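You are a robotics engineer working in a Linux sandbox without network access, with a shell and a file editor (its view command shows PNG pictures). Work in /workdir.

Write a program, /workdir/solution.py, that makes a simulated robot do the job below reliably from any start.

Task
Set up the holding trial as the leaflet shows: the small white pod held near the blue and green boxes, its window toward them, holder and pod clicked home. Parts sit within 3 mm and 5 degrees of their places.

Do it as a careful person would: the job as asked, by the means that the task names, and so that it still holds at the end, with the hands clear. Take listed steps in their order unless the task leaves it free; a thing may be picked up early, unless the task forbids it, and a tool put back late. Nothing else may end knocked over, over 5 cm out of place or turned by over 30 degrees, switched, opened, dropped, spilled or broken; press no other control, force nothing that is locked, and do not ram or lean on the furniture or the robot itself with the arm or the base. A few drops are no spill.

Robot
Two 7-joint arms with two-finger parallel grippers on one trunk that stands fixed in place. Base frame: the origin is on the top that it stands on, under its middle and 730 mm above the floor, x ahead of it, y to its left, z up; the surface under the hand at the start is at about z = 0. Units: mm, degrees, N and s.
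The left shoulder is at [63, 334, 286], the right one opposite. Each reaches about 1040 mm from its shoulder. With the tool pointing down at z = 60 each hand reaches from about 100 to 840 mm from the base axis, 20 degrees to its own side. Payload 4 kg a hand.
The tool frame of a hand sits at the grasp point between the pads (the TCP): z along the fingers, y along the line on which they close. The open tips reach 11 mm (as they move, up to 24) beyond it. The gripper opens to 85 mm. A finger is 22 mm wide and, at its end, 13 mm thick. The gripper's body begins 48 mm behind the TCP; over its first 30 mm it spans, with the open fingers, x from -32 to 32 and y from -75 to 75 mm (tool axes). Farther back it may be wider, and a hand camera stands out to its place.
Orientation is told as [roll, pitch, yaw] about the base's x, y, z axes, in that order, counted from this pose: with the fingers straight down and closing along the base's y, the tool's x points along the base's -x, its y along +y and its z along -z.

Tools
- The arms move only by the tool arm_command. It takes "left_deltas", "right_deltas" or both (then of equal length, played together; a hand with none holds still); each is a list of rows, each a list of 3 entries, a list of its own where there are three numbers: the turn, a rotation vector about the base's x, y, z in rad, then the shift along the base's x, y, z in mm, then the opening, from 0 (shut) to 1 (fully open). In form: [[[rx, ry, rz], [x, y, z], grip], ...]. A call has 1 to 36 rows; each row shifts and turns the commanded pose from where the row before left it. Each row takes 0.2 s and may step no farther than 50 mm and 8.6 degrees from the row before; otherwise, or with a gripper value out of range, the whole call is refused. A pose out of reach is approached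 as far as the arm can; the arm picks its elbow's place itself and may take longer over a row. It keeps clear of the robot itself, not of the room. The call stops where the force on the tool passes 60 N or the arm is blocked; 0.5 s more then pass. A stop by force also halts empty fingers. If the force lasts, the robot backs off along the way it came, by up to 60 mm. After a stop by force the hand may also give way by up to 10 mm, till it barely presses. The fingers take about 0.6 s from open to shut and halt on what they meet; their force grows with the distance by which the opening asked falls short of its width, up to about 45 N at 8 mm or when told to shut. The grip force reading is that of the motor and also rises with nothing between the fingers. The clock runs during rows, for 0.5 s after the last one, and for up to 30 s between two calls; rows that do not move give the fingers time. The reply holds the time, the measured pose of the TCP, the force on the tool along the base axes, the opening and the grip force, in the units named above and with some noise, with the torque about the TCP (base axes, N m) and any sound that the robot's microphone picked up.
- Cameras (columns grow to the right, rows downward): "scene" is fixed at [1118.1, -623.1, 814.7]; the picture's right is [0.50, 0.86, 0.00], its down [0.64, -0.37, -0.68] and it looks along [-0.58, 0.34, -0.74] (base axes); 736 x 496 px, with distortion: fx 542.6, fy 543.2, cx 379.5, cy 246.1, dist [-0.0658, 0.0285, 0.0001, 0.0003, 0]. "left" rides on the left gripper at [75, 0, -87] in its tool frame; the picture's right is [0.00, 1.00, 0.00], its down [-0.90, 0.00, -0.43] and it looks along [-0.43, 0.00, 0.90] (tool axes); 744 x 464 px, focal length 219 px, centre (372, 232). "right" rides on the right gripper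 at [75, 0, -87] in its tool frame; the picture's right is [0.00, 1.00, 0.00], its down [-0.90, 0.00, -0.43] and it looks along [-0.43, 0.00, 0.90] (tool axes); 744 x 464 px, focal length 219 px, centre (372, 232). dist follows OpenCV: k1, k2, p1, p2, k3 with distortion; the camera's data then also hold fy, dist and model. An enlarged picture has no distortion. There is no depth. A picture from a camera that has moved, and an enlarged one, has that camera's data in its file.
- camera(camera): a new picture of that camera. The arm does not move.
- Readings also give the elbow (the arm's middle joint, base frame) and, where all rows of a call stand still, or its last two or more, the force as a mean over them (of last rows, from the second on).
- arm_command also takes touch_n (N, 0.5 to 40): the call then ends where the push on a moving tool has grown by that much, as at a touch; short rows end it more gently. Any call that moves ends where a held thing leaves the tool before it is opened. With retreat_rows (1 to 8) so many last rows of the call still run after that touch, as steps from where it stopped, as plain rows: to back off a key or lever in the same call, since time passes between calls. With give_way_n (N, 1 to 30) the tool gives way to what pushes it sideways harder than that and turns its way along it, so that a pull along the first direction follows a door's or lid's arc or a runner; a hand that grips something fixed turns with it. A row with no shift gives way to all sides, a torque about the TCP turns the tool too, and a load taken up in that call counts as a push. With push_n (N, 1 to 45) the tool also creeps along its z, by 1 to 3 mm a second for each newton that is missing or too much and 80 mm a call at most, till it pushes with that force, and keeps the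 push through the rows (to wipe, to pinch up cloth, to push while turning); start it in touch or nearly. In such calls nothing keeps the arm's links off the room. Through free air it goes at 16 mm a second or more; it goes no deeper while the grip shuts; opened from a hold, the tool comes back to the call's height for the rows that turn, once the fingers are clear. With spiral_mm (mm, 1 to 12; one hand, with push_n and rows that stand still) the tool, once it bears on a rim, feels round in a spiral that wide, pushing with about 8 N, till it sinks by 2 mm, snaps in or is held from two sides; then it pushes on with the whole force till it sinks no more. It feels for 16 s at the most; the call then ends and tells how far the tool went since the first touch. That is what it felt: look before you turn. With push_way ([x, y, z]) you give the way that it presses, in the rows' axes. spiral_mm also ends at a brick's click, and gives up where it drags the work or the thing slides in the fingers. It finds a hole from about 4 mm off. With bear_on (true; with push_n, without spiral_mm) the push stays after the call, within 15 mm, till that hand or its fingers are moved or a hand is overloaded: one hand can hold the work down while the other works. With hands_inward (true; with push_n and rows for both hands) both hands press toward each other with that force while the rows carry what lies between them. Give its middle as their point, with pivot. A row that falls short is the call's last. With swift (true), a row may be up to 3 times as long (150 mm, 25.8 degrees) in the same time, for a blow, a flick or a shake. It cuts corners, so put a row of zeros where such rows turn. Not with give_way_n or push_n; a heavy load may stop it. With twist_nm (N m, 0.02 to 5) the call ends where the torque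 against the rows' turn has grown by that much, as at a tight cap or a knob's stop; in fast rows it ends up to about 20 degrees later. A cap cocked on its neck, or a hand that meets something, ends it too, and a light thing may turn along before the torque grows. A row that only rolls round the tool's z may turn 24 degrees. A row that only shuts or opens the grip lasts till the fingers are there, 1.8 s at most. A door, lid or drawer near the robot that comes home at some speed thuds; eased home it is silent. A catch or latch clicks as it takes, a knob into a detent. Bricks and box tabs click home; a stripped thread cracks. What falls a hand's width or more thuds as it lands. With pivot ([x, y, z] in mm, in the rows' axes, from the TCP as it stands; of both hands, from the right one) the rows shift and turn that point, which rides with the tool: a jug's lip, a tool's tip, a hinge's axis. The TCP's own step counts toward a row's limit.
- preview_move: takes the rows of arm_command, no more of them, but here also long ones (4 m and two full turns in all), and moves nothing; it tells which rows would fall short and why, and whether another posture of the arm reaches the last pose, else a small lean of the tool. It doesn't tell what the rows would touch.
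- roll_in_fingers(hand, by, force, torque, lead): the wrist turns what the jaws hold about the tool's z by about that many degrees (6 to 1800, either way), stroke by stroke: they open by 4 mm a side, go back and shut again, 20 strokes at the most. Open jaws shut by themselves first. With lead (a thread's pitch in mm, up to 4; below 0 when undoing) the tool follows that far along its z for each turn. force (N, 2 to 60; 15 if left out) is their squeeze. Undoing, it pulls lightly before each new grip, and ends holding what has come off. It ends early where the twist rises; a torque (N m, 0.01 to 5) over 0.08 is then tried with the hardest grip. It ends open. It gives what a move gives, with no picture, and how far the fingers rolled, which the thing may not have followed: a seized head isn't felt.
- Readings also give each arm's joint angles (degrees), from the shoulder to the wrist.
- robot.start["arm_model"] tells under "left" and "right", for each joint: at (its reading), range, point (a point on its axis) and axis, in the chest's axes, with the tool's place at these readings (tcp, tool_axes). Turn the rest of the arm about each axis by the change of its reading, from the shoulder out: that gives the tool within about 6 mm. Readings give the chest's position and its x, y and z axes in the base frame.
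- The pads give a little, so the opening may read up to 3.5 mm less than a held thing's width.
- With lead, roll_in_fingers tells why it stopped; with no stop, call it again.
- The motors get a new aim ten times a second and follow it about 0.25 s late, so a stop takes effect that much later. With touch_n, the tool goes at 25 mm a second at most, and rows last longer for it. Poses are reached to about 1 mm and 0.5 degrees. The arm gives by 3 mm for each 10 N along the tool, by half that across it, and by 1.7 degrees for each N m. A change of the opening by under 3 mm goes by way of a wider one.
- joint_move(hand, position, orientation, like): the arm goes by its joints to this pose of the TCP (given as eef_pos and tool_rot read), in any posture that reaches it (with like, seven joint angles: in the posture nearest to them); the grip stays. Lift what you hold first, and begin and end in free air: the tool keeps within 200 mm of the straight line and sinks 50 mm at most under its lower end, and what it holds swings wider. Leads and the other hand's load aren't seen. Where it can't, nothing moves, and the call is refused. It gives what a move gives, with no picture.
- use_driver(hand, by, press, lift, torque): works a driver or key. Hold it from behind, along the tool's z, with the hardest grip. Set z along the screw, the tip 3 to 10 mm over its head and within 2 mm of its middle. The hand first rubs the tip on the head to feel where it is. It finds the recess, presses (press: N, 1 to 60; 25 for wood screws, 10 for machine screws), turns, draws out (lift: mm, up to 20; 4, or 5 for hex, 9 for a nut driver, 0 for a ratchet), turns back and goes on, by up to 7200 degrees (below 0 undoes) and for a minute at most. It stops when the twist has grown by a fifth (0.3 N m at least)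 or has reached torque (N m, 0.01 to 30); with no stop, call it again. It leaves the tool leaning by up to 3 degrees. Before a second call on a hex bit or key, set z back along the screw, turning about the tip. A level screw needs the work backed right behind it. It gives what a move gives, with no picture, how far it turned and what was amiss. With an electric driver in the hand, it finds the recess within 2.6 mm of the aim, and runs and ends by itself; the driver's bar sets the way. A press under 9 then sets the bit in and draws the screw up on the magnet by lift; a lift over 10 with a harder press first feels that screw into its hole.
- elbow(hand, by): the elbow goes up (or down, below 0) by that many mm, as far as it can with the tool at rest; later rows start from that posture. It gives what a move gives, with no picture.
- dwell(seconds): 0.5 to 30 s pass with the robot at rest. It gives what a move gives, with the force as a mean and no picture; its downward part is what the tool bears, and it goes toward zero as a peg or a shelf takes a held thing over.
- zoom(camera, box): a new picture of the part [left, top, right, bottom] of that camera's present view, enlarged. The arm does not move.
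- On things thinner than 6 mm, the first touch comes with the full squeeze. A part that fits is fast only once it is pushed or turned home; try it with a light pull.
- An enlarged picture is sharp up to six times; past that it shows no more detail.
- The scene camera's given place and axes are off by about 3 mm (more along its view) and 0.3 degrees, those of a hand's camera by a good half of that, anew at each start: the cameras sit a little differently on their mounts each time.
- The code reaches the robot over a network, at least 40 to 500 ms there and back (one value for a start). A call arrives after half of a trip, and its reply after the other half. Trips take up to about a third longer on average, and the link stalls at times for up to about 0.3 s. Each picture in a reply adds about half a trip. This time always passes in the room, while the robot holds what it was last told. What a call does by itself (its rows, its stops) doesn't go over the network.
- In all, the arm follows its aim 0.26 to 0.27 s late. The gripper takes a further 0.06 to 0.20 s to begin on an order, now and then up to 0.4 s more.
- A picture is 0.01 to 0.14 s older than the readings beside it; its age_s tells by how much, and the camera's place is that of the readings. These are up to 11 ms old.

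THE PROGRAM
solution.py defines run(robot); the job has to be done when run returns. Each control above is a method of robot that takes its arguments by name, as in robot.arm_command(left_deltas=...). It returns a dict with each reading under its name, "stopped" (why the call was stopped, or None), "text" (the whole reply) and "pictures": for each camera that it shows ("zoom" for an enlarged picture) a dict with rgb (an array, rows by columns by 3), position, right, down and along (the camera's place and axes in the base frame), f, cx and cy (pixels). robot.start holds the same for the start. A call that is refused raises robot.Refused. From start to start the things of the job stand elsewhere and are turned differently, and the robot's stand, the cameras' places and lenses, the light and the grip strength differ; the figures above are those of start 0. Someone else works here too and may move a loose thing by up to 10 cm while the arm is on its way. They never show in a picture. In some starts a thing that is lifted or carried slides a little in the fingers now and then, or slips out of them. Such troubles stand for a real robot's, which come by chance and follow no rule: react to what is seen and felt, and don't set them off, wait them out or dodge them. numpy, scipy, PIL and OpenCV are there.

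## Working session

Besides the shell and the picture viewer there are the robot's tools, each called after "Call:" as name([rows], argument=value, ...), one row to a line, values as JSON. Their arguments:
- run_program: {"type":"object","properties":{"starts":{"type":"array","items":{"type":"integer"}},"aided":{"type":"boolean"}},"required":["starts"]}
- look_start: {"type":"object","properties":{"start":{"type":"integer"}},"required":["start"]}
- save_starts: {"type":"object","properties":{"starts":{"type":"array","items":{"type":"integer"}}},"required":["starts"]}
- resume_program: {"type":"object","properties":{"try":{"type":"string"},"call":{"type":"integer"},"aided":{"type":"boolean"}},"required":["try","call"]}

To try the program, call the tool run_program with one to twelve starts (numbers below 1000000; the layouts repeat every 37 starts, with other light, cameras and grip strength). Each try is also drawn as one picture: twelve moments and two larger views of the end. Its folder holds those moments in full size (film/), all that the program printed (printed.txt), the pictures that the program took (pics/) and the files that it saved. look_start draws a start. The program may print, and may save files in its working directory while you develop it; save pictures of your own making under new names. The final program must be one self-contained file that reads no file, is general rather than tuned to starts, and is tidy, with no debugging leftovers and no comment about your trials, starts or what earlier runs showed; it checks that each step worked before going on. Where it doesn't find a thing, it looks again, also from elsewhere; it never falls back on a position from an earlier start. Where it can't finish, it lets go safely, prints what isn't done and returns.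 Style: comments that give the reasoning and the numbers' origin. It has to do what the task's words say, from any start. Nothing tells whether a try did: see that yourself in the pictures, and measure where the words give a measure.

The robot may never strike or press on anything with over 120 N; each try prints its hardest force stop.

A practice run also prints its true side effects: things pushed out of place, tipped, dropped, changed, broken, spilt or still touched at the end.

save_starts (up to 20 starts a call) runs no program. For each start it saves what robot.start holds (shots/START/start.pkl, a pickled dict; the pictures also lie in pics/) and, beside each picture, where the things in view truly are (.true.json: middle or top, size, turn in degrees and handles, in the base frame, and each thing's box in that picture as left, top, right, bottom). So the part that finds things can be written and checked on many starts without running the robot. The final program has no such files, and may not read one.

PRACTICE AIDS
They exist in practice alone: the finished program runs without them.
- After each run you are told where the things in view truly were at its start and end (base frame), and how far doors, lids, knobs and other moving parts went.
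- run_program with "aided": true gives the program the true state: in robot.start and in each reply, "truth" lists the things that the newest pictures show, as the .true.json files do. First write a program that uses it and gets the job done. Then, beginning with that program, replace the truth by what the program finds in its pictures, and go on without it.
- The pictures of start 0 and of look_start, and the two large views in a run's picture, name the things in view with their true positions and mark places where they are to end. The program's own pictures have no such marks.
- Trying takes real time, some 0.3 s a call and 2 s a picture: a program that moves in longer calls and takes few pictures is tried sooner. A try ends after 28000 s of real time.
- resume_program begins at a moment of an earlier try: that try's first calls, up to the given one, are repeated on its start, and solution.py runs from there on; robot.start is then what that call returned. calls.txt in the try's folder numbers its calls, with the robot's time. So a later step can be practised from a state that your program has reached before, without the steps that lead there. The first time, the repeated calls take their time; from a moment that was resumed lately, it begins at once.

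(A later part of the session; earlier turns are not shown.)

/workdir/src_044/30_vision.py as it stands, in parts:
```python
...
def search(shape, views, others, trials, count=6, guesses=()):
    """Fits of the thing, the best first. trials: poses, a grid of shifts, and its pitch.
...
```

Call:
run_program(starts=[349,350,351,352,353,354,355,356,357,358,359,360])

```text
start 349: the program ran to its end; ended at 758 s after 360 calls; force stops 0; side effects: none; picture: runs/044_start349/film.png
truly, at the start (base frame, mm): green trial box middle [748.0, -382.0, 21.0], turned 31.0 degrees; blue trial box middle [772.0, -488.0, 31.0], turned 29.0 degrees; pod holder middle [377.0, -120.0, 61.0], turned -123.0 degrees; small white pod middle [578.0, -185.0, 30.0], turned -88.0 degrees; leaflet middle [395.0, -536.0, 133.0], turned 149.0 degrees; parts mat middle [374.0, -76.0, 2.0], turned 139.0 degrees; trial plate middle [520.0, -286.0, 17.0], turned 135.0 degrees
truly, at the end (base frame, mm): green trial box middle [545.0, -312.0, 30.0], turned 135.0 degrees; blue trial box middle [537.0, -303.0, 74.0], turned 135.0 degrees; pod holder middle [473.0, -239.0, 73.0], turned 135.0 degrees; small white pod middle [473.0, -240.0, 122.0], turned 135.0 degrees; trial plate middle [520.0, -286.0, 17.0], turned 135.0 degrees; leaflet middle [395.0, -536.0, 133.0], turned 149.0 degrees; parts mat middle [374.0, -76.0, 2.0], turned 139.0 degrees
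Setback: the part has slipped out of the fingers
Setback: the part has slipped out of the fingers

start 350: the program ran to its end; ended at 622 s after 307 calls; force stops 0; side effects: none; picture: runs/044_start350/film.png
truly, at the start (base frame, mm): green trial box middle [759.0, -527.0, 21.0], turned 34.0 degrees; blue trial box middle [602.0, -574.0, 31.0], turned -180.0 degrees; pod holder middle [425.0, -193.0, 61.0], turned -101.0 degrees; small white pod middle [542.0, -174.0, 33.0], turned 166.0 degrees; leaflet middle [314.0, -514.0, 133.0], turned 136.0 degrees; parts mat middle [436.0, -140.0, 2.0], turned 107.0 degrees; trial plate middle [590.0, -357.0, 17.0], turned 135.0 degrees
truly, at the end (base frame, mm): green trial box middle [616.0, -382.0, 30.0], turned 135.0 degrees; blue trial box middle [608.0, -374.0, 74.0], turned -45.0 degrees; pod holder middle [543.0, -310.0, 73.0], turned 135.0 degrees; small white pod middle [544.0, -311.0, 122.0], turned 135.0 degrees; trial plate middle [590.0, -357.0, 17.0], turned 135.0 degrees; leaflet middle [314.0, -514.0, 133.0], turned 136.0 degrees; parts mat middle [436.0, -140.0, 2.0], turned 107.0 degrees
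Setback: the blue box is not squarely between the fingers

start 351: the program ran to its end; ended at 524 s after 235 calls; force stops 0; side effects: none; picture: runs/044_start351/film.png
truly, at the start (base frame, mm): green trial box middle [744.0, -519.0, 21.0], turned 31.0 degrees; blue trial box middle [617.0, -554.0, 31.0], turned 86.0 degrees; pod holder middle [409.0, -307.0, 17.0], turned -62.0 degrees; small white pod middle [631.0, -231.0, 30.0], turned -99.0 degrees; leaflet middle [331.0, -527.0, 133.0], turned 140.0 degrees; trial plate middle [590.0, -357.0, 17.0], turned 135.0 degrees; parts mat middle [375.0, -180.0, 2.0], turned 118.0 degrees
truly, at the end (base frame, mm): green trial box middle [616.0, -382.0, 30.0], turned 135.0 degrees; blue trial box middle [608.0, -374.0, 74.0], turned -45.0 degrees; pod holder middle [543.0, -310.0, 73.0], turned 135.0 degrees; small white pod middle [544.0, -311.0, 122.0], turned 135.0 degrees; parts mat middle [375.0, -180.0, 2.0], turned 118.0 degrees; trial plate middle [590.0, -357.0, 17.0], turned 135.0 degrees; leaflet middle [331.0, -527.0, 133.0], turned 140.0 degrees

start 352: the program ran to its end; ended at 539 s after 236 calls; force stops 0; side effects: none; picture: runs/044_start352/film.png
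truly, at the start (base frame, mm): green trial box middle [719.0, -369.0, 21.0], turned -113.0 degrees; blue trial box middle [587.0, -490.0, 31.0], turned -52.0 degrees; pod holder middle [212.0, -151.0, 57.0], turned 79.0 degrees; small white pod middle [284.0, -109.0, 32.0], turned -83.0 degrees; parts mat middle [362.0, -143.0, 2.0], turned 127.0 degrees; leaflet middle [327.0, -525.0, 133.0], turned 136.0 degrees; trial plate middle [520.0, -286.0, 17.0], turned 135.0 degrees
truly, at the end (base frame, mm): green trial box middle [545.0, -312.0, 30.0], turned 135.0 degrees; blue trial box middle [537.0, -303.0, 74.0], turned -46.0 degrees; pod holder middle [472.0, -239.0, 73.0], turned 135.0 degrees; small white pod middle [472.0, -239.0, 123.0], turned 135.0 degrees; trial plate middle [520.0, -286.0, 17.0], turned 135.0 degrees; leaflet middle [327.0, -525.0, 133.0], turned 136.0 degrees; parts mat middle [363.0, -143.0, 2.0], turned 127.0 degrees

start 353: the program ran to its end; ended at 582 s after 294 calls; force stops 0; side effects: none; picture: runs/044_start353/film.png
truly, at the start (base frame, mm): green trial box middle [781.0, -423.0, 21.0], turned -159.0 degrees; blue trial box middle [698.0, -535.0, 31.0], turned -8.0 degrees; pod holder middle [208.0, -295.0, 57.0], turned 151.0 degrees; small white pod middle [371.0, -101.0, 34.0], turned 60.0 degrees; parts mat middle [338.0, -86.0, 2.0], turned 97.0 degrees; leaflet middle [332.0, -542.0, 133.0], turned 131.0 degrees; trial plate middle [520.0, -286.0, 17.0], turned 135.0 degrees
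truly, at the end (base frame, mm): green trial box middle [545.0, -312.0, 30.0], turned 135.0 degrees; blue trial box middle [536.0, -304.0, 74.0], turned -45.0 degrees; pod holder middle [473.0, -239.0, 74.0], turned 135.0 degrees; small white pod middle [474.0, -240.0, 123.0], turned 135.0 degrees; trial plate middle [520.0, -286.0, 17.0], turned 135.0 degrees; leaflet middle [332.0, -542.0, 133.0], turned 131.0 degrees; parts mat middle [338.0, -86.0, 2.0], turned 97.0 degrees
Setback: the blue box is not where it should be

start 354: the program ran to its end; ended at 578 s after 293 calls; force stops 0; side effects: none; picture: runs/044_start354/film.png
truly, at the start (base frame, mm): green trial box middle [737.0, -486.0, 21.0], turned 63.0 degrees; blue trial box middle [502.0, -422.0, 31.0], turned -43.0 degrees; pod holder middle [439.0, -371.0, 57.0], turned 149.0 degrees; small white pod middle [338.0, -133.0, 32.0], turned 15.0 degrees; leaflet middle [325.0, -554.0, 133.0], turned 140.0 degrees; trial plate middle [555.0, -322.0, 17.0], turned 135.0 degrees; parts mat middle [363.0, -201.0, 2.0], turned 123.0 degrees
truly, at the end (base frame, mm): green trial box middle [581.0, -348.0, 30.0], turned 135.0 degrees; blue trial box middle [573.0, -339.0, 74.0], turned 135.0 degrees; pod holder middle [509.0, -275.0, 73.0], turned 135.0 degrees; small white pod middle [510.0, -275.0, 122.0], turned 135.0 degrees; trial plate middle [555.0, -322.0, 17.0], turned 135.0 degrees; parts mat middle [363.0, -201.0, 2.0], turned 123.0 degrees; leaflet middle [325.0, -554.0, 133.0], turned 140.0 degrees
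Setback: the blue box is not where it should be

start 355: the program ran to its end; ended at 747 s after 378 calls; force stops 0; side effects: none; picture: runs/044_start355/film.png
truly, at the start (base frame, mm): green trial box middle [724.0, -332.0, 21.0], turned 27.0 degrees; blue trial box middle [644.0, -451.0, 31.0], turned 116.0 degrees; pod holder middle [195.0, -242.0, 57.0], turned 7.0 degrees; small white pod middle [358.0, -148.0, 34.0], turned 22.0 degrees; leaflet middle [298.0, -538.0, 133.0], turned 133.0 degrees; parts mat middle [398.0, -117.0, 2.0], turned 133.0 degrees; trial plate middle [520.0, -286.0, 17.0], turned 135.0 degrees
truly, at the end (base frame, mm): green trial box middle [545.0, -312.0, 30.0], turned 135.0 degrees; blue trial box middle [537.0, -303.0, 74.0], turned 135.0 degrees; pod holder middle [472.0, -239.0, 73.0], turned 135.0 degrees; small white pod middle [473.0, -239.0, 122.0], turned 135.0 degrees; trial plate middle [520.0, -286.0, 17.0], turned 135.0 degrees; parts mat middle [398.0, -117.0, 2.0], turned 133.0 degrees; leaflet middle [298.0, -538.0, 133.0], turned 133.0 degrees
Setback: the blue box is not squarely between the fingers
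Setback: the blue box is not where it should be

start 356: the program ran to its end; ended at 561 s after 275 calls; force stops 0; side effects: none; picture: runs/044_start356/film.png
truly, at the start (base frame, mm): green trial box middle [730.0, -456.0, 21.0], turned -81.0 degrees; blue trial box middle [819.0, -553.0, 31.0], turned -91.0 degrees; pod holder middle [303.0, -198.0, 61.0], turned -120.0 degrees; small white pod middle [504.0, -112.0, 30.0], turned -43.0 degrees; leaflet middle [456.0, -537.0, 133.0], turned 136.0 degrees; parts mat middle [309.0, -176.0, 2.0], turned 112.0 degrees; trial plate middle [555.0, -322.0, 17.0], turned 135.0 degrees
truly, at the end (base frame, mm): green trial box middle [580.0, -347.0, 30.0], turned 135.0 degrees; blue trial box middle [572.0, -338.0, 74.0], turned -45.0 degrees; pod holder middle [508.0, -275.0, 73.0], turned 135.0 degrees; small white pod middle [509.0, -276.0, 122.0], turned 135.0 degrees; trial plate middle [555.0, -322.0, 17.0], turned 135.0 degrees; leaflet middle [456.0, -537.0, 133.0], turned 136.0 degrees; parts mat middle [309.0, -176.0, 2.0], turned 112.0 degrees
Setback: the green box is not where it should be

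start 357: the program ran to its end; ended at 538 s after 242 calls; force stops 0; side effects: none; picture: runs/044_start357/film.png
truly, at the start (base frame, mm): green trial box middle [822.0, -666.0, 21.0], turned 170.0 degrees; blue trial box middle [680.0, -672.0, 31.0], turned -145.0 degrees; pod holder middle [433.0, -177.0, 61.0], turned -37.0 degrees; small white pod middle [525.0, -209.0, 34.0], turned 60.0 degrees; leaflet middle [410.0, -528.0, 133.0], turned 133.0 degrees; trial plate middle [661.0, -428.0, 17.0], turned 135.0 degrees; parts mat middle [484.0, -199.0, 2.0], turned 125.0 degrees
truly, at the end (base frame, mm): green trial box middle [686.0, -453.0, 30.0], turned 135.0 degrees; blue trial box middle [677.0, -445.0, 74.0], turned -45.0 degrees; pod holder middle [614.0, -381.0, 73.0], turned 135.0 degrees; small white pod middle [615.0, -381.0, 122.0], turned 135.0 degrees; trial plate middle [661.0, -428.0, 17.0], turned 135.0 degrees; leaflet middle [410.0, -528.0, 133.0], turned 133.0 degrees; parts mat middle [484.0, -199.0, 2.0], turned 125.0 degrees

start 358: the program ran to its end; ended at 616 s after 282 calls; force stops 0; side effects: none; picture: runs/044_start358/film.png
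truly, at the start (base frame, mm): green trial box middle [689.0, -501.0, 21.0], turned 29.0 degrees; blue trial box middle [778.0, -626.0, 31.0], turned 153.0 degrees; pod holder middle [389.0, -351.0, 57.0], turned -123.0 degrees; small white pod middle [406.0, -179.0, 34.0], turned -163.0 degrees; leaflet middle [401.0, -603.0, 133.0], turned 126.0 degrees; parts mat middle [393.0, -147.0, 2.0], turned 161.0 degrees; trial plate middle [555.0, -322.0, 17.0], turned 135.0 degrees
truly, at the end (base frame, mm): green trial box middle [580.0, -347.0, 30.0], turned 135.0 degrees; blue trial box middle [571.0, -339.0, 74.0], turned 135.0 degrees; pod holder middle [508.0, -275.0, 73.0], turned 135.0 degrees; small white pod middle [508.0, -275.0, 122.0], turned 135.0 degrees; trial plate middle [555.0, -322.0, 17.0], turned 135.0 degrees; leaflet middle [401.0, -603.0, 133.0], turned 126.0 degrees; parts mat middle [393.0, -147.0, 2.0], turned 161.0 degrees
Setback: the green box is not where it should be

start 359: the program ran to its end; ended at 543 s after 238 calls; force stops 0; side effects: none; picture: runs/044_start359/film.png
truly, at the start (base frame, mm): green trial box middle [705.0, -369.0, 21.0], turned 51.0 degrees; blue trial box middle [559.0, -498.0, 31.0], turned -54.0 degrees; pod holder middle [182.0, -181.0, 57.0], turned 171.0 degrees; small white pod middle [281.0, -17.0, 34.0], turned -90.0 degrees; leaflet middle [324.0, -517.0, 133.0], turned 136.0 degrees; trial plate middle [449.0, -216.0, 17.0], turned 135.0 degrees; parts mat middle [275.0, -21.0, 2.0], turned 155.0 degrees
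truly, at the end (base frame, mm): green trial box middle [474.0, -241.0, 30.0], turned 135.0 degrees; blue trial box middle [466.0, -233.0, 74.0], turned 134.0 degrees; pod holder middle [402.0, -168.0, 73.0], turned 135.0 degrees; small white pod middle [402.0, -169.0, 122.0], turned 135.0 degrees; trial plate middle [449.0, -216.0, 17.0], turned 135.0 degrees; parts mat middle [275.0, -21.0, 2.0], turned 155.0 degrees; leaflet middle [324.0, -517.0, 133.0], turned 136.0 degrees

start 360: the program ran to its end; ended at 650 s after 289 calls; force stops 0; side effects: none; picture: runs/044_start360/film.png
truly, at the start (base frame, mm): green trial box middle [806.0, -382.0, 21.0], turned -35.0 degrees; blue trial box middle [607.0, -486.0, 31.0], turned 4.0 degrees; pod holder middle [235.0, -232.0, 61.0], turned 6.0 degrees; small white pod middle [380.0, -11.0, 30.0], turned 18.0 degrees; leaflet middle [308.0, -550.0, 133.0], turned 132.0 degrees; trial plate middle [520.0, -286.0, 17.0], turned 135.0 degrees; parts mat middle [326.0, -178.0, 2.0], turned 143.0 degrees
truly, at the end (base frame, mm): green trial box middle [546.0, -312.0, 30.0], turned 135.0 degrees; blue trial box middle [537.0, -304.0, 74.0], turned -45.0 degrees; pod holder middle [473.0, -239.0, 73.0], turned 135.0 degrees; small white pod middle [474.0, -240.0, 122.0], turned 135.0 degrees; trial plate middle [520.0, -286.0, 17.0], turned 135.0 degrees; parts mat middle [326.0, -178.0, 2.0], turned 143.0 degrees; leaflet middle [308.0, -550.0, 133.0], turned 132.0 degrees
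Setback: the blue box is not where it should be
```

```bash
cd /workdir && python3 - <<'E'
import re,glob,collections
# true holder heights by whether the last sound before was a snap, from the traced runs
C=collections.Counter(); ex=[]
for f in sorted(glob.glob('runs/0[234]*/log.txt')):
    L=open(f).read().split('\n'); 
    for i,l in enumerate(L):
        m=re.search(r'(confirm|search) holde.* T\((-?\d+), (-?\d+), (\d+)\) y13\d t(\d+)',l)
        if m and 70<int(m[4])<85:
            back=[x for x in L[:i] if 'push_home' in x or 'STEP holder' in x]
            k=[j for j,x in enumerate(back) if 'STEP holder' in x]
            ph=[x for x in L[:i] if 'push_home' in x]
            C[int(m[4])]+=1
            if int(m[4])>=74: ex.append((f[5:-8],l[:140],ph[-1][:90] if ph else ''))
print(C)
for e in ex[:12]: print(e)
# heights while still unclicked: the hold picture before the press
C=collections.Counter()
for f in sorted(glob.glob('runs/04[23]*/log.txt')+glob.glob('runs/03[456]*/log.txt')):
    L=open(f).read().split('\n'); cur=''
    for i,l in enumerate(L):
        if 'STEP' in l: cur=l
        if 'holder' in cur and ' hold v' in l and i+1<len(L) and 'press aim' in ''.join(L[i+1:i+3]):
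            m=re.search(r'T\(-?\d+, -?\d+, (\d+)\)',l)
            if m: C[int(m[1]),'snap True' in L[i+1] or 'snap' in ''.join(x for x in L[i-3:i] if 'heard' in x)]+=1
print(sorted(C.items()))
E
ls runs/044_start353/pics | tail -12
```

```text
Counter({73: 348, 74: 42, 82: 22, 84: 4})
('020_start14', ' 430.3 c204   search holder nothing 2 keys T(473, -240, 82) y135 t1', ' 328.4 c151   push_home True snapped True err place [7.3 0.6] F [-0.5, 0.8, 0.3]')
('020_start14', ' 495.1 c240   search holder nothing 2 keys T(473, -240, 82) y135 t1', ' 328.4 c151   push_home True snapped True err place [7.3 0.6] F [-0.5, 0.8, 0.3]')
('020_start14', ' 548.2 c266   search holder nothing 2 keys T(473, -240, 82) y135 t1', ' 328.4 c151   push_home True snapped True err place [7.3 0.6] F [-0.5, 0.8, 0.3]')
('020_start14', ' 615.2 c302   search holder nothing 2 keys T(473, -240, 82) y135 t1', ' 328.4 c151   push_home True snapped True err place [7.3 0.6] F [-0.5, 0.8, 0.3]')
('020_start14', ' 667.1 c328   search holder nothing 2 keys T(473, -240, 82) y135 t1', ' 328.4 c151   push_home True snapped True err place [7.3 0.6] F [-0.5, 0.8, 0.3]')
('020_start14', ' 733.5 c365   search holder nothing 2 keys T(473, -240, 82) y135 t1', ' 328.4 c151   push_home True snapped True err place [7.3 0.6] F [-0.5, 0.8, 0.3]')
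('020_start14', ' 785.1 c391   search holder nothing 2 keys T(473, -240, 82) y135 t1', ' 328.4 c151   push_home True snapped True err place [7.3 0.6] F [-0.5, 0.8, 0.3]')
('020_start14', ' 851.4 c428   search holder nothing 2 keys T(473, -240, 82) y135 t1', ' 328.4 c151   push_home True snapped True err place [7.3 0.6] F [-0.5, 0.8, 0.3]')
('020_start14', ' 901.8 c454   search holder nothing 2 keys T(473, -240, 82) y135 t1', ' 328.4 c151   push_home True snapped True err place [7.3 0.6] F [-0.5, 0.8, 0.3]')
('020_start14', ' 967.8 c491   search holder nothing 2 keys T(473, -240, 82) y135 t1', ' 328.4 c151   push_home True snapped True err place [7.3 0.6] F [-0.5, 0.8, 0.3]')
('020_start14', '1018.2 c517   search holder nothing 2 keys T(473, -240, 82) y135 t1', ' 328.4 c151   push_home True snapped True err place [7.3 0.6] F [-0.5, 0.8, 0.3]')
('020_start14', '1083.9 c554   search holder nothing 2 keys T(473, -240, 82) y135 t1', ' 328.4 c151   push_home True snapped True err place [7.3 0.6] F [-0.5, 0.8, 0.3]')
[((78, False), 19), ((79, False), 1), ((82, False), 3), ((83, False), 14), ((84, False), 8)]
294_zoom.json
294_zoom.png
303_zoom.json
303_zoom.png
308_zoom.json
308_zoom.png
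316_zoom.json
316_zoom.png
321_zoom.json
321_zoom.png
327_zoom.json
327_zoom.png
```

View /workdir/runs/044_start353/film.png

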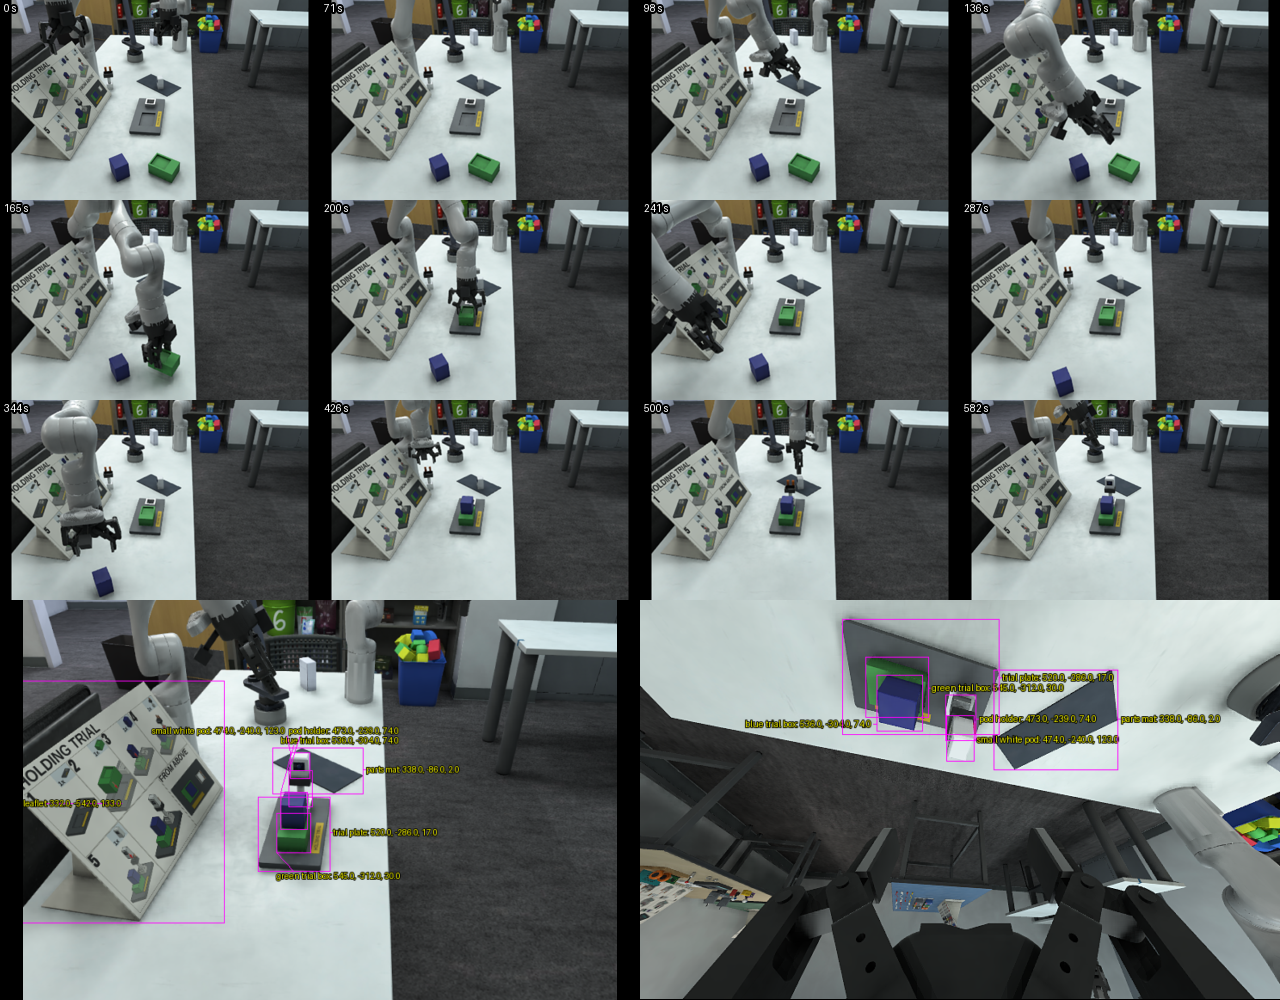

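Call:
run_program(starts=[361,362,363,364,365,366,367,368,369,370,371,372])

```text
start 361: the program ran to its end; ended at 676 s after 321 calls; force stops 0; side effects: none; picture: runs/045_start361/film.png
truly, at the start (base frame, mm): green trial box middle [866.0, -494.0, 21.0], turned 65.0 degrees; blue trial box middle [697.0, -626.0, 31.0], turned 60.0 degrees; pod holder middle [496.0, -367.0, 17.0], turned 119.0 degrees; small white pod middle [519.0, -193.0, 34.0], turned 4.0 degrees; leaflet middle [360.0, -568.0, 133.0], turned 140.0 degrees; trial plate middle [661.0, -428.0, 17.0], turned 135.0 degrees; parts mat middle [523.0, -231.0, 2.0], turned 111.0 degrees
truly, at the end (base frame, mm): green trial box middle [687.0, -453.0, 30.0], turned 135.0 degrees; blue trial box middle [678.0, -444.0, 74.0], turned 135.0 degrees; pod holder middle [614.0, -381.0, 73.0], turned 135.0 degrees; small white pod middle [615.0, -381.0, 122.0], turned 135.0 degrees; trial plate middle [661.0, -428.0, 17.0], turned 135.0 degrees; leaflet middle [360.0, -568.0, 133.0], turned 140.0 degrees; parts mat middle [523.0, -231.0, 2.0], turned 111.0 degrees
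Setback: the part has slipped out of the fingers

start 362: the program ran to its end; ended at 606 s after 286 calls; force stops 0; side effects: none; picture: runs/045_start362/film.png
truly, at the start (base frame, mm): green trial box middle [767.0, -440.0, 21.0], turned 51.0 degrees; blue trial box middle [685.0, -519.0, 31.0], turned 44.0 degrees; pod holder middle [351.0, -187.0, 61.0], turned -61.0 degrees; small white pod middle [569.0, -158.0, 30.0], turned 166.0 degrees; leaflet middle [410.0, -538.0, 133.0], turned 138.0 degrees; parts mat middle [431.0, -206.0, 2.0], turned 118.0 degrees; trial plate middle [590.0, -357.0, 17.0], turned 135.0 degrees
truly, at the end (base frame, mm): green trial box middle [616.0, -382.0, 30.0], turned 135.0 degrees; blue trial box middle [608.0, -373.0, 74.0], turned 135.0 degrees; pod holder middle [544.0, -310.0, 73.0], turned 135.0 degrees; small white pod middle [544.0, -311.0, 122.0], turned 135.0 degrees; leaflet middle [410.0, -538.0, 133.0], turned 138.0 degrees; trial plate middle [590.0, -357.0, 17.0], turned 135.0 degrees; parts mat middle [431.0, -206.0, 2.0], turned 118.0 degrees
Setback: the green box is not where it should be

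start 363: the program ran to its end; ended at 547 s after 269 calls; force stops 0; side effects: none; picture: runs/045_start363/film.png
truly, at the start (base frame, mm): green trial box middle [784.0, -489.0, 21.0], turned -167.0 degrees; blue trial box middle [652.0, -545.0, 31.0], turned 97.0 degrees; pod holder middle [461.0, -399.0, 57.0], turned 70.0 degrees; small white pod middle [472.0, -278.0, 23.0], turned -45.0 degrees; leaflet middle [363.0, -543.0, 133.0], turned 136.0 degrees; parts mat middle [413.0, -210.0, 2.0], turned 127.0 degrees; trial plate middle [590.0, -357.0, 17.0], turned 135.0 degrees
truly, at the end (base frame, mm): green trial box middle [616.0, -383.0, 30.0], turned 135.0 degrees; blue trial box middle [608.0, -375.0, 74.0], turned -45.0 degrees; pod holder middle [543.0, -310.0, 73.0], turned 135.0 degrees; small white pod middle [543.0, -311.0, 122.0], turned 135.0 degrees; trial plate middle [590.0, -357.0, 17.0], turned 135.0 degrees; parts mat middle [413.0, -210.0, 2.0], turned 127.0 degrees; leaflet middle [363.0, -543.0, 133.0], turned 136.0 degrees

start 364: the program ran to its end; ended at 571 s after 269 calls; force stops 0; side effects: none; picture: runs/045_start364/film.png
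truly, at the start (base frame, mm): green trial box middle [794.0, -452.0, 21.0], turned 66.0 degrees; blue trial box middle [703.0, -614.0, 31.0], turned 44.0 degrees; pod holder middle [421.0, -281.0, 21.0], turned -131.0 degrees; small white pod middle [484.0, -126.0, 34.0], turned -19.0 degrees; leaflet middle [339.0, -521.0, 133.0], turned 134.0 degrees; parts mat middle [386.0, -152.0, 2.0], turned 133.0 degrees; trial plate middle [590.0, -357.0, 17.0], turned 135.0 degrees
truly, at the end (base frame, mm): green trial box middle [616.0, -383.0, 30.0], turned 135.0 degrees; blue trial box middle [607.0, -375.0, 74.0], turned -45.0 degrees; pod holder middle [544.0, -311.0, 73.0], turned 135.0 degrees; small white pod middle [545.0, -311.0, 122.0], turned 135.0 degrees; trial plate middle [590.0, -357.0, 17.0], turned 135.0 degrees; leaflet middle [339.0, -521.0, 133.0], turned 134.0 degrees; parts mat middle [386.0, -152.0, 2.0], turned 133.0 degrees

start 365: the program ran to its end; ended at 603 s after 289 calls; force stops 0; side effects: none; picture: runs/045_start365/film.png
truly, at the start (base frame, mm): green trial box middle [677.0, -512.0, 21.0], turned -52.0 degrees; blue trial box middle [440.0, -437.0, 31.0], turned -42.0 degrees; pod holder middle [192.0, -240.0, 61.0], turned 170.0 degrees; small white pod middle [284.0, 14.0, 30.0], turned -107.0 degrees; leaflet middle [326.0, -545.0, 133.0], turned 136.0 degrees; trial plate middle [520.0, -286.0, 17.0], turned 135.0 degrees; parts mat middle [283.0, -181.0, 2.0], turned 132.0 degrees
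truly, at the end (base frame, mm): green trial box middle [545.0, -312.0, 30.0], turned 135.0 degrees; blue trial box middle [536.0, -303.0, 74.0], turned -45.0 degrees; pod holder middle [473.0, -240.0, 73.0], turned 135.0 degrees; small white pod middle [473.0, -241.0, 122.0], turned 134.0 degrees; trial plate middle [520.0, -286.0, 17.0], turned 135.0 degrees; parts mat middle [283.0, -181.0, 2.0], turned 132.0 degrees; leaflet middle [326.0, -545.0, 133.0], turned 136.0 degrees
Setback: the blue box is not where it should be

start 366: the program ran to its end; ended at 932 s after 385 calls; force stops 0; side effects: none; picture: runs/045_start366/film.png
truly, at the start (base frame, mm): green trial box middle [710.0, -387.0, 21.0], turned 116.0 degrees; blue trial box middle [792.0, -542.0, 31.0], turned -31.0 degrees; pod holder middle [383.0, -217.0, 27.0], turned -37.0 degrees; small white pod middle [411.0, -106.0, 33.0], turned 50.0 degrees; leaflet middle [357.0, -539.0, 133.0], turned 134.0 degrees; parts mat middle [342.0, -83.0, 2.0], turned 137.0 degrees; trial plate middle [520.0, -286.0, 17.0], turned 135.0 degrees
truly, at the end (base frame, mm): green trial box middle [545.0, -312.0, 30.0], turned 135.0 degrees; blue trial box middle [536.0, -304.0, 74.0], turned 136.0 degrees; pod holder middle [473.0, -240.0, 73.0], turned 135.0 degrees; small white pod middle [474.0, -240.0, 123.0], turned 135.0 degrees; trial plate middle [520.0, -286.0, 17.0], turned 135.0 degrees; parts mat middle [342.0, -83.0, 2.0], turned 137.0 degrees; leaflet middle [357.0, -539.0, 133.0], turned 134.0 degrees
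Setback: the part has slipped out of the fingers
Setback: the blue box is not squarely between the fingers

start 367: the program ran to its end; ended at 550 s after 238 calls; force stops 0; side effects: none; picture: runs/045_start367/film.png
truly, at the start (base frame, mm): green trial box middle [711.0, -360.0, 21.0], turned 57.0 degrees; blue trial box middle [552.0, -480.0, 31.0], turned -9.0 degrees; pod holder middle [358.0, -337.0, 57.0], turned 154.0 degrees; small white pod middle [246.0, -111.0, 32.0], turned 91.0 degrees; leaflet middle [308.0, -508.0, 133.0], turned 134.0 degrees; trial plate middle [520.0, -286.0, 17.0], turned 135.0 degrees; parts mat middle [319.0, -156.0, 2.0], turned 122.0 degrees
truly, at the end (base frame, mm): green trial box middle [545.0, -312.0, 30.0], turned 135.0 degrees; blue trial box middle [536.0, -303.0, 74.0], turned -45.0 degrees; pod holder middle [473.0, -240.0, 73.0], turned 135.0 degrees; small white pod middle [473.0, -241.0, 123.0], turned 135.0 degrees; trial plate middle [520.0, -286.0, 17.0], turned 135.0 degrees; parts mat middle [319.0, -156.0, 2.0], turned 122.0 degrees; leaflet middle [308.0, -508.0, 133.0], turned 134.0 degrees

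start 368: the program ran to its end; ended at 465 s after 231 calls; force stops 0; side effects: none; picture: runs/045_start368/film.png
truly, at the start (base frame, mm): green trial box middle [628.0, -221.0, 21.0], turned 136.0 degrees; blue trial box middle [712.0, -501.0, 31.0], turned 29.0 degrees; pod holder middle [447.0, -271.0, 61.0], turned 163.0 degrees; small white pod middle [414.0, -78.0, 30.0], turned -165.0 degrees; leaflet middle [441.0, -602.0, 133.0], turned 151.0 degrees; parts mat middle [457.0, -183.0, 2.0], turned 136.0 degrees; trial plate middle [590.0, -357.0, 17.0], turned 135.0 degrees
truly, at the end (base frame, mm): green trial box middle [616.0, -383.0, 30.0], turned 135.0 degrees; blue trial box middle [608.0, -375.0, 74.0], turned 135.0 degrees; pod holder middle [543.0, -311.0, 73.0], turned 135.0 degrees; small white pod middle [544.0, -312.0, 122.0], turned 135.0 degrees; leaflet middle [441.0, -602.0, 133.0], turned 151.0 degrees; trial plate middle [590.0, -357.0, 17.0], turned 135.0 degrees; parts mat middle [457.0, -183.0, 2.0], turned 136.0 degrees

start 369: the program ran to its end; ended at 456 s after 235 calls; force stops 0; side effects: none; picture: runs/045_start369/film.png
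truly, at the start (base frame, mm): green trial box middle [847.0, -468.0, 21.0], turned 173.0 degrees; blue trial box middle [650.0, -566.0, 31.0], turned 58.0 degrees; pod holder middle [389.0, -399.0, 57.0], turned -177.0 degrees; small white pod middle [500.0, -149.0, 34.0], turned 178.0 degrees; leaflet middle [334.0, -591.0, 133.0], turned 135.0 degrees; parts mat middle [431.0, -184.0, 2.0], turned 126.0 degrees; trial plate middle [590.0, -357.0, 17.0], turned 135.0 degrees
truly, at the end (base frame, mm): green trial box middle [616.0, -382.0, 30.0], turned 135.0 degrees; blue trial box middle [607.0, -374.0, 74.0], turned 135.0 degrees; pod holder middle [543.0, -311.0, 73.0], turned 135.0 degrees; small white pod middle [543.0, -311.0, 123.0], turned 135.0 degrees; trial plate middle [590.0, -357.0, 17.0], turned 135.0 degrees; parts mat middle [431.0, -184.0, 2.0], turned 126.0 degrees; leaflet middle [334.0, -591.0, 133.0], turned 135.0 degrees

start 370: the program ran to its end; ended at 795 s after 321 calls; force stops 0; side effects: none; picture: runs/045_start370/film.png
truly, at the start (base frame, mm): green trial box middle [679.0, -628.0, 21.0], turned -26.0 degrees; blue trial box middle [534.0, -555.0, 31.0], turned -162.0 degrees; pod holder middle [298.0, -176.0, 17.0], turned 91.0 degrees; small white pod middle [516.0, -119.0, 14.0], turned -149.0 degrees; leaflet middle [345.0, -588.0, 133.0], turned 136.0 degrees; parts mat middle [400.0, -221.0, 2.0], turned 136.0 degrees; trial plate middle [590.0, -357.0, 17.0], turned 135.0 degrees
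truly, at the end (base frame, mm): green trial box middle [615.0, -383.0, 30.0], turned 135.0 degrees; blue trial box middle [606.0, -374.0, 74.0], turned -45.0 degrees; pod holder middle [543.0, -310.0, 73.0], turned 135.0 degrees; small white pod middle [544.0, -311.0, 122.0], turned 135.0 degrees; trial plate middle [590.0, -357.0, 17.0], turned 135.0 degrees; parts mat middle [400.0, -221.0, 2.0], turned 136.0 degrees; leaflet middle [345.0, -588.0, 133.0], turned 136.0 degrees
Setback: the blue box is not where it should be

start 371: the program ran to its end; ended at 439 s after 227 calls; force stops 0; side effects: none; picture: runs/045_start371/film.png
truly, at the start (base frame, mm): green trial box middle [754.0, -468.0, 21.0], turned 95.0 degrees; blue trial box middle [610.0, -588.0, 31.0], turned 168.0 degrees; pod holder middle [333.0, -202.0, 58.0], turned 170.0 degrees; small white pod middle [522.0, -124.0, 34.0], turned 150.0 degrees; leaflet middle [365.0, -561.0, 133.0], turned 133.0 degrees; parts mat middle [458.0, -151.0, 2.0], turned 127.0 degrees; trial plate middle [590.0, -357.0, 17.0], turned 135.0 degrees
truly, at the end (base frame, mm): green trial box middle [616.0, -383.0, 30.0], turned 135.0 degrees; blue trial box middle [607.0, -375.0, 74.0], turned -45.0 degrees; pod holder middle [543.0, -310.0, 73.0], turned 135.0 degrees; small white pod middle [543.0, -311.0, 122.0], turned 135.0 degrees; trial plate middle [590.0, -357.0, 17.0], turned 135.0 degrees; parts mat middle [458.0, -151.0, 2.0], turned 127.0 degrees; leaflet middle [365.0, -561.0, 133.0], turned 133.0 degrees

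start 372: the program ran to its end; ended at 751 s after 328 calls; force stops 0; side effects: none; picture: runs/045_start372/film.png
truly, at the start (base frame, mm): green trial box middle [842.0, -545.0, 21.0], turned 27.0 degrees; blue trial box middle [604.0, -674.0, 31.0], turned -153.0 degrees; pod holder middle [443.0, -444.0, 57.0], turned 107.0 degrees; small white pod middle [631.0, -222.0, 30.0], turned 128.0 degrees; leaflet middle [342.0, -562.0, 133.0], turned 135.0 degrees; parts mat middle [445.0, -233.0, 2.0], turned 135.0 degrees; trial plate middle [626.0, -393.0, 17.0], turned 135.0 degrees
truly, at the end (base frame, mm): green trial box middle [651.0, -418.0, 30.0], turned 135.0 degrees; blue trial box middle [643.0, -409.0, 74.0], turned -45.0 degrees; pod holder middle [579.0, -346.0, 73.0], turned 135.0 degrees; small white pod middle [580.0, -346.0, 122.0], turned 135.0 degrees; trial plate middle [626.0, -393.0, 17.0], turned 135.0 degrees; leaflet middle [342.0, -562.0, 133.0], turned 135.0 degrees; parts mat middle [445.0, -233.0, 2.0], turned 135.0 degrees
Setback: the part has slipped out of the fingers
Setback: the part has slipped out of the fingers
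```

```bash
cd /workdir && cmp solution.py final_044.py && cmp solution.py runs/045_start372/solution.py && echo same; grep -c . runs/04[45]*/printed.txt | tr '\n' ' ' | sed 's/runs\///g; s/\/printed.txt//g'; echo; cat runs/04[45]*/printed.txt | sort | uniq -c
python3 - <<'E'
import numpy as np
# plate, green, blue, holder, pod at the end, as reported
R={349:((520,-286),(545,-312,30),(537,-303,74),(473,-239,73),(473,-240,122)),
350:((590,-357),(616,-382,30),(608,-374,74),(543,-310,73),(544,-311,122)),
351:((590,-357),(616,-382,30),(608,-374,74),(543,-310,73),(544,-311,122)),
352:((520,-286),(545,-312,30),(537,-303,74),(472,-239,73),(472,-239,123)),
353:((520,-286),(545,-312,30),(536,-304,74),(473,-239,74),(474,-240,123)),
354:((555,-322),(581,-348,30),(573,-339,74),(509,-275,73),(510,-275,122)),
355:((520,-286),(545,-312,30),(537,-303,74),(472,-239,73),(473,-239,122)),
356:((555,-322),(580,-347,30),(572,-338,74),(508,-275,73),(509,-276,122)),
357:((661,-428),(686,-453,30),(677,-445,74),(614,-381,73),(615,-381,122)),
358:((555,-322),(580,-347,30),(571,-339,74),(508,-275,73),(508,-275,122)),
359:((449,-216),(474,-241,30),(466,-233,74),(402,-168,73),(402,-169,122)),
360:((520,-286),(546,-312,30),(537,-304,74),(473,-239,73),(474,-240,122)),
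361:((661,-428),(687,-453,30),(678,-444,74),(614,-381,73),(615,-381,122)),
362:((590,-357),(616,-382,30),(608,-373,74),(544,-310,73),(544,-311,122)),
363:((590,-357),(616,-383,30),(608,-375,74),(543,-310,73),(543,-311,122)),
364:((590,-357),(616,-383,30),(607,-375,74),(544,-311,73),(545,-311,122)),
365:((520,-286),(545,-312,30),(536,-303,74),(473,-240,73),(473,-241,122)),
366:((520,-286),(545,-312,30),(536,-304,74),(473,-240,73),(474,-240,123)),
367:((520,-286),(545,-312,30),(536,-303,74),(473,-240,73),(473,-241,123)),
368:((590,-357),(616,-383,30),(608,-375,74),(543,-311,73),(544,-312,122)),
369:((590,-357),(616,-382,30),(607,-374,74),(543,-311,73),(543,-311,123)),
370:((590,-357),(615,-383,30),(606,-374,74),(543,-310,73),(544,-311,122)),
371:((590,-357),(616,-383,30),(607,-375,74),(543,-310,73),(543,-311,122)),
372:((626,-393),(651,-418,30),(643,-409,74),(579,-346,73),(580,-346,122))}
u=np.array([-1,1])/2**.5; N=[(-36,30),(-24,74),(66,72.5),(66,121.7)]
E=np.array([[np.linalg.norm(np.r_[np.array(p[:2])-r[0]-a*u,p[2]-z]) for p,(a,z) in zip(r[1:],N)] for r in R.values()])
print('worst per part',E.max(0).round(1))
import cv2,glob
ims=[]
for run in ('044_start350','044_start355','045_start366'):
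    fs=sorted(glob.glob(f'runs/{run}/pics/*_right.png'))
    zs=sorted(glob.glob(f'runs/{run}/pics/*.png'))
    i=zs.index(fs[5]) if run!='045_start366' else zs.index(fs[9])
    for f in zs[i-2:i]+zs[i+4:i+6]:
        im=cv2.resize(cv2.imread(f),(372,232)); cv2.putText(im,run[-3:]+':'+f.split('/')[-1][:3],(5,22),0,0.7,(255,0,255),2); ims.append(im)
cv2.imwrite('v.png',np.vstack([np.hstack(ims[k:k+4]) for k in range(0,12,4)]))
E
```

```text
same
044_start349:2 044_start350:1 044_start351:0 044_start352:0 044_start353:1 044_start354:1 044_start355:2 044_start356:1 044_start357:0 044_start358:1 044_start359:0 044_start360:1 045_start361:1 045_start362:1 045_start363:0 045_start364:0 045_start365:1 045_start366:2 045_start367:0 045_start368:0 045_start369:0 045_start370:1 045_start371:0 045_start372:2 
      3 Setback: the blue box is not squarely between the fingers
      6 Setback: the blue box is not where it should be
      3 Setback: the green box is not where it should be
      6 Setback: the part has slipped out of the fingers
worst per part [0.8 1.5 1.6 2.1]
```

View /workdir/v.png

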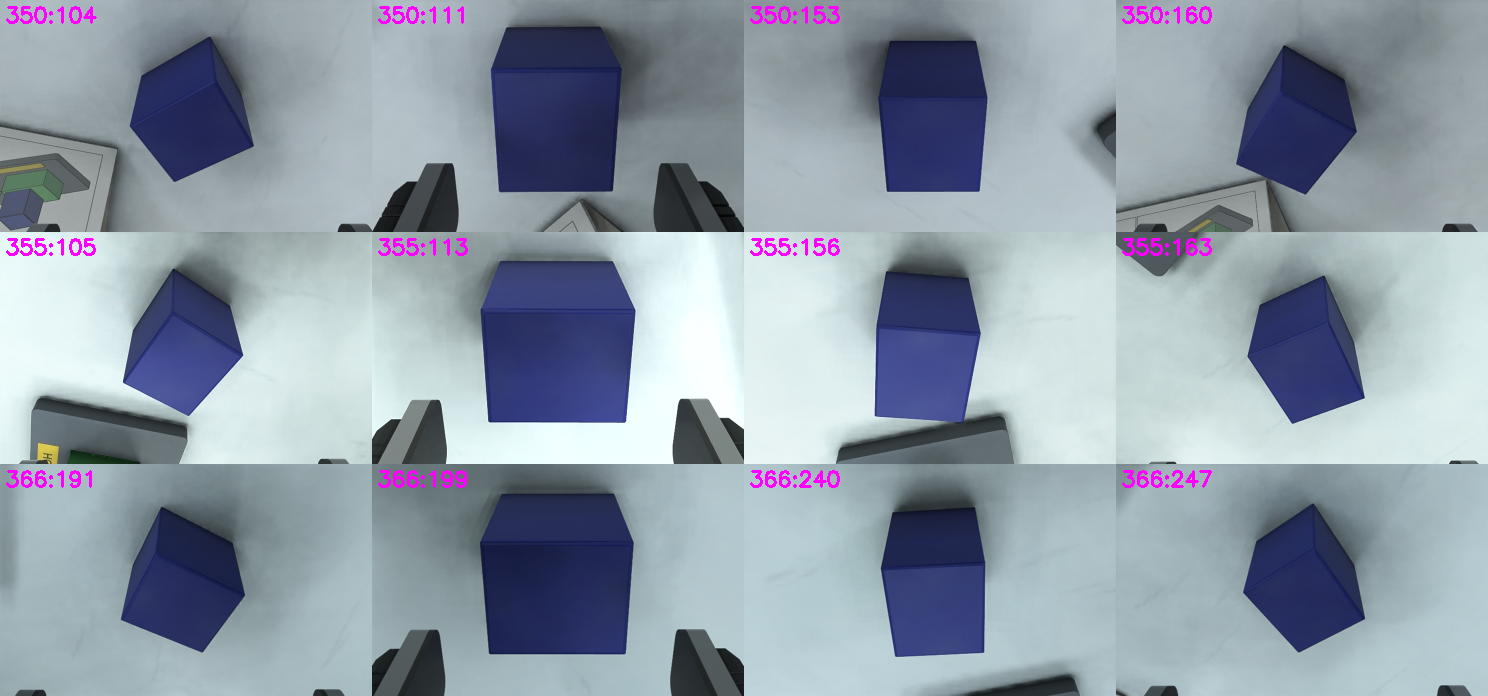

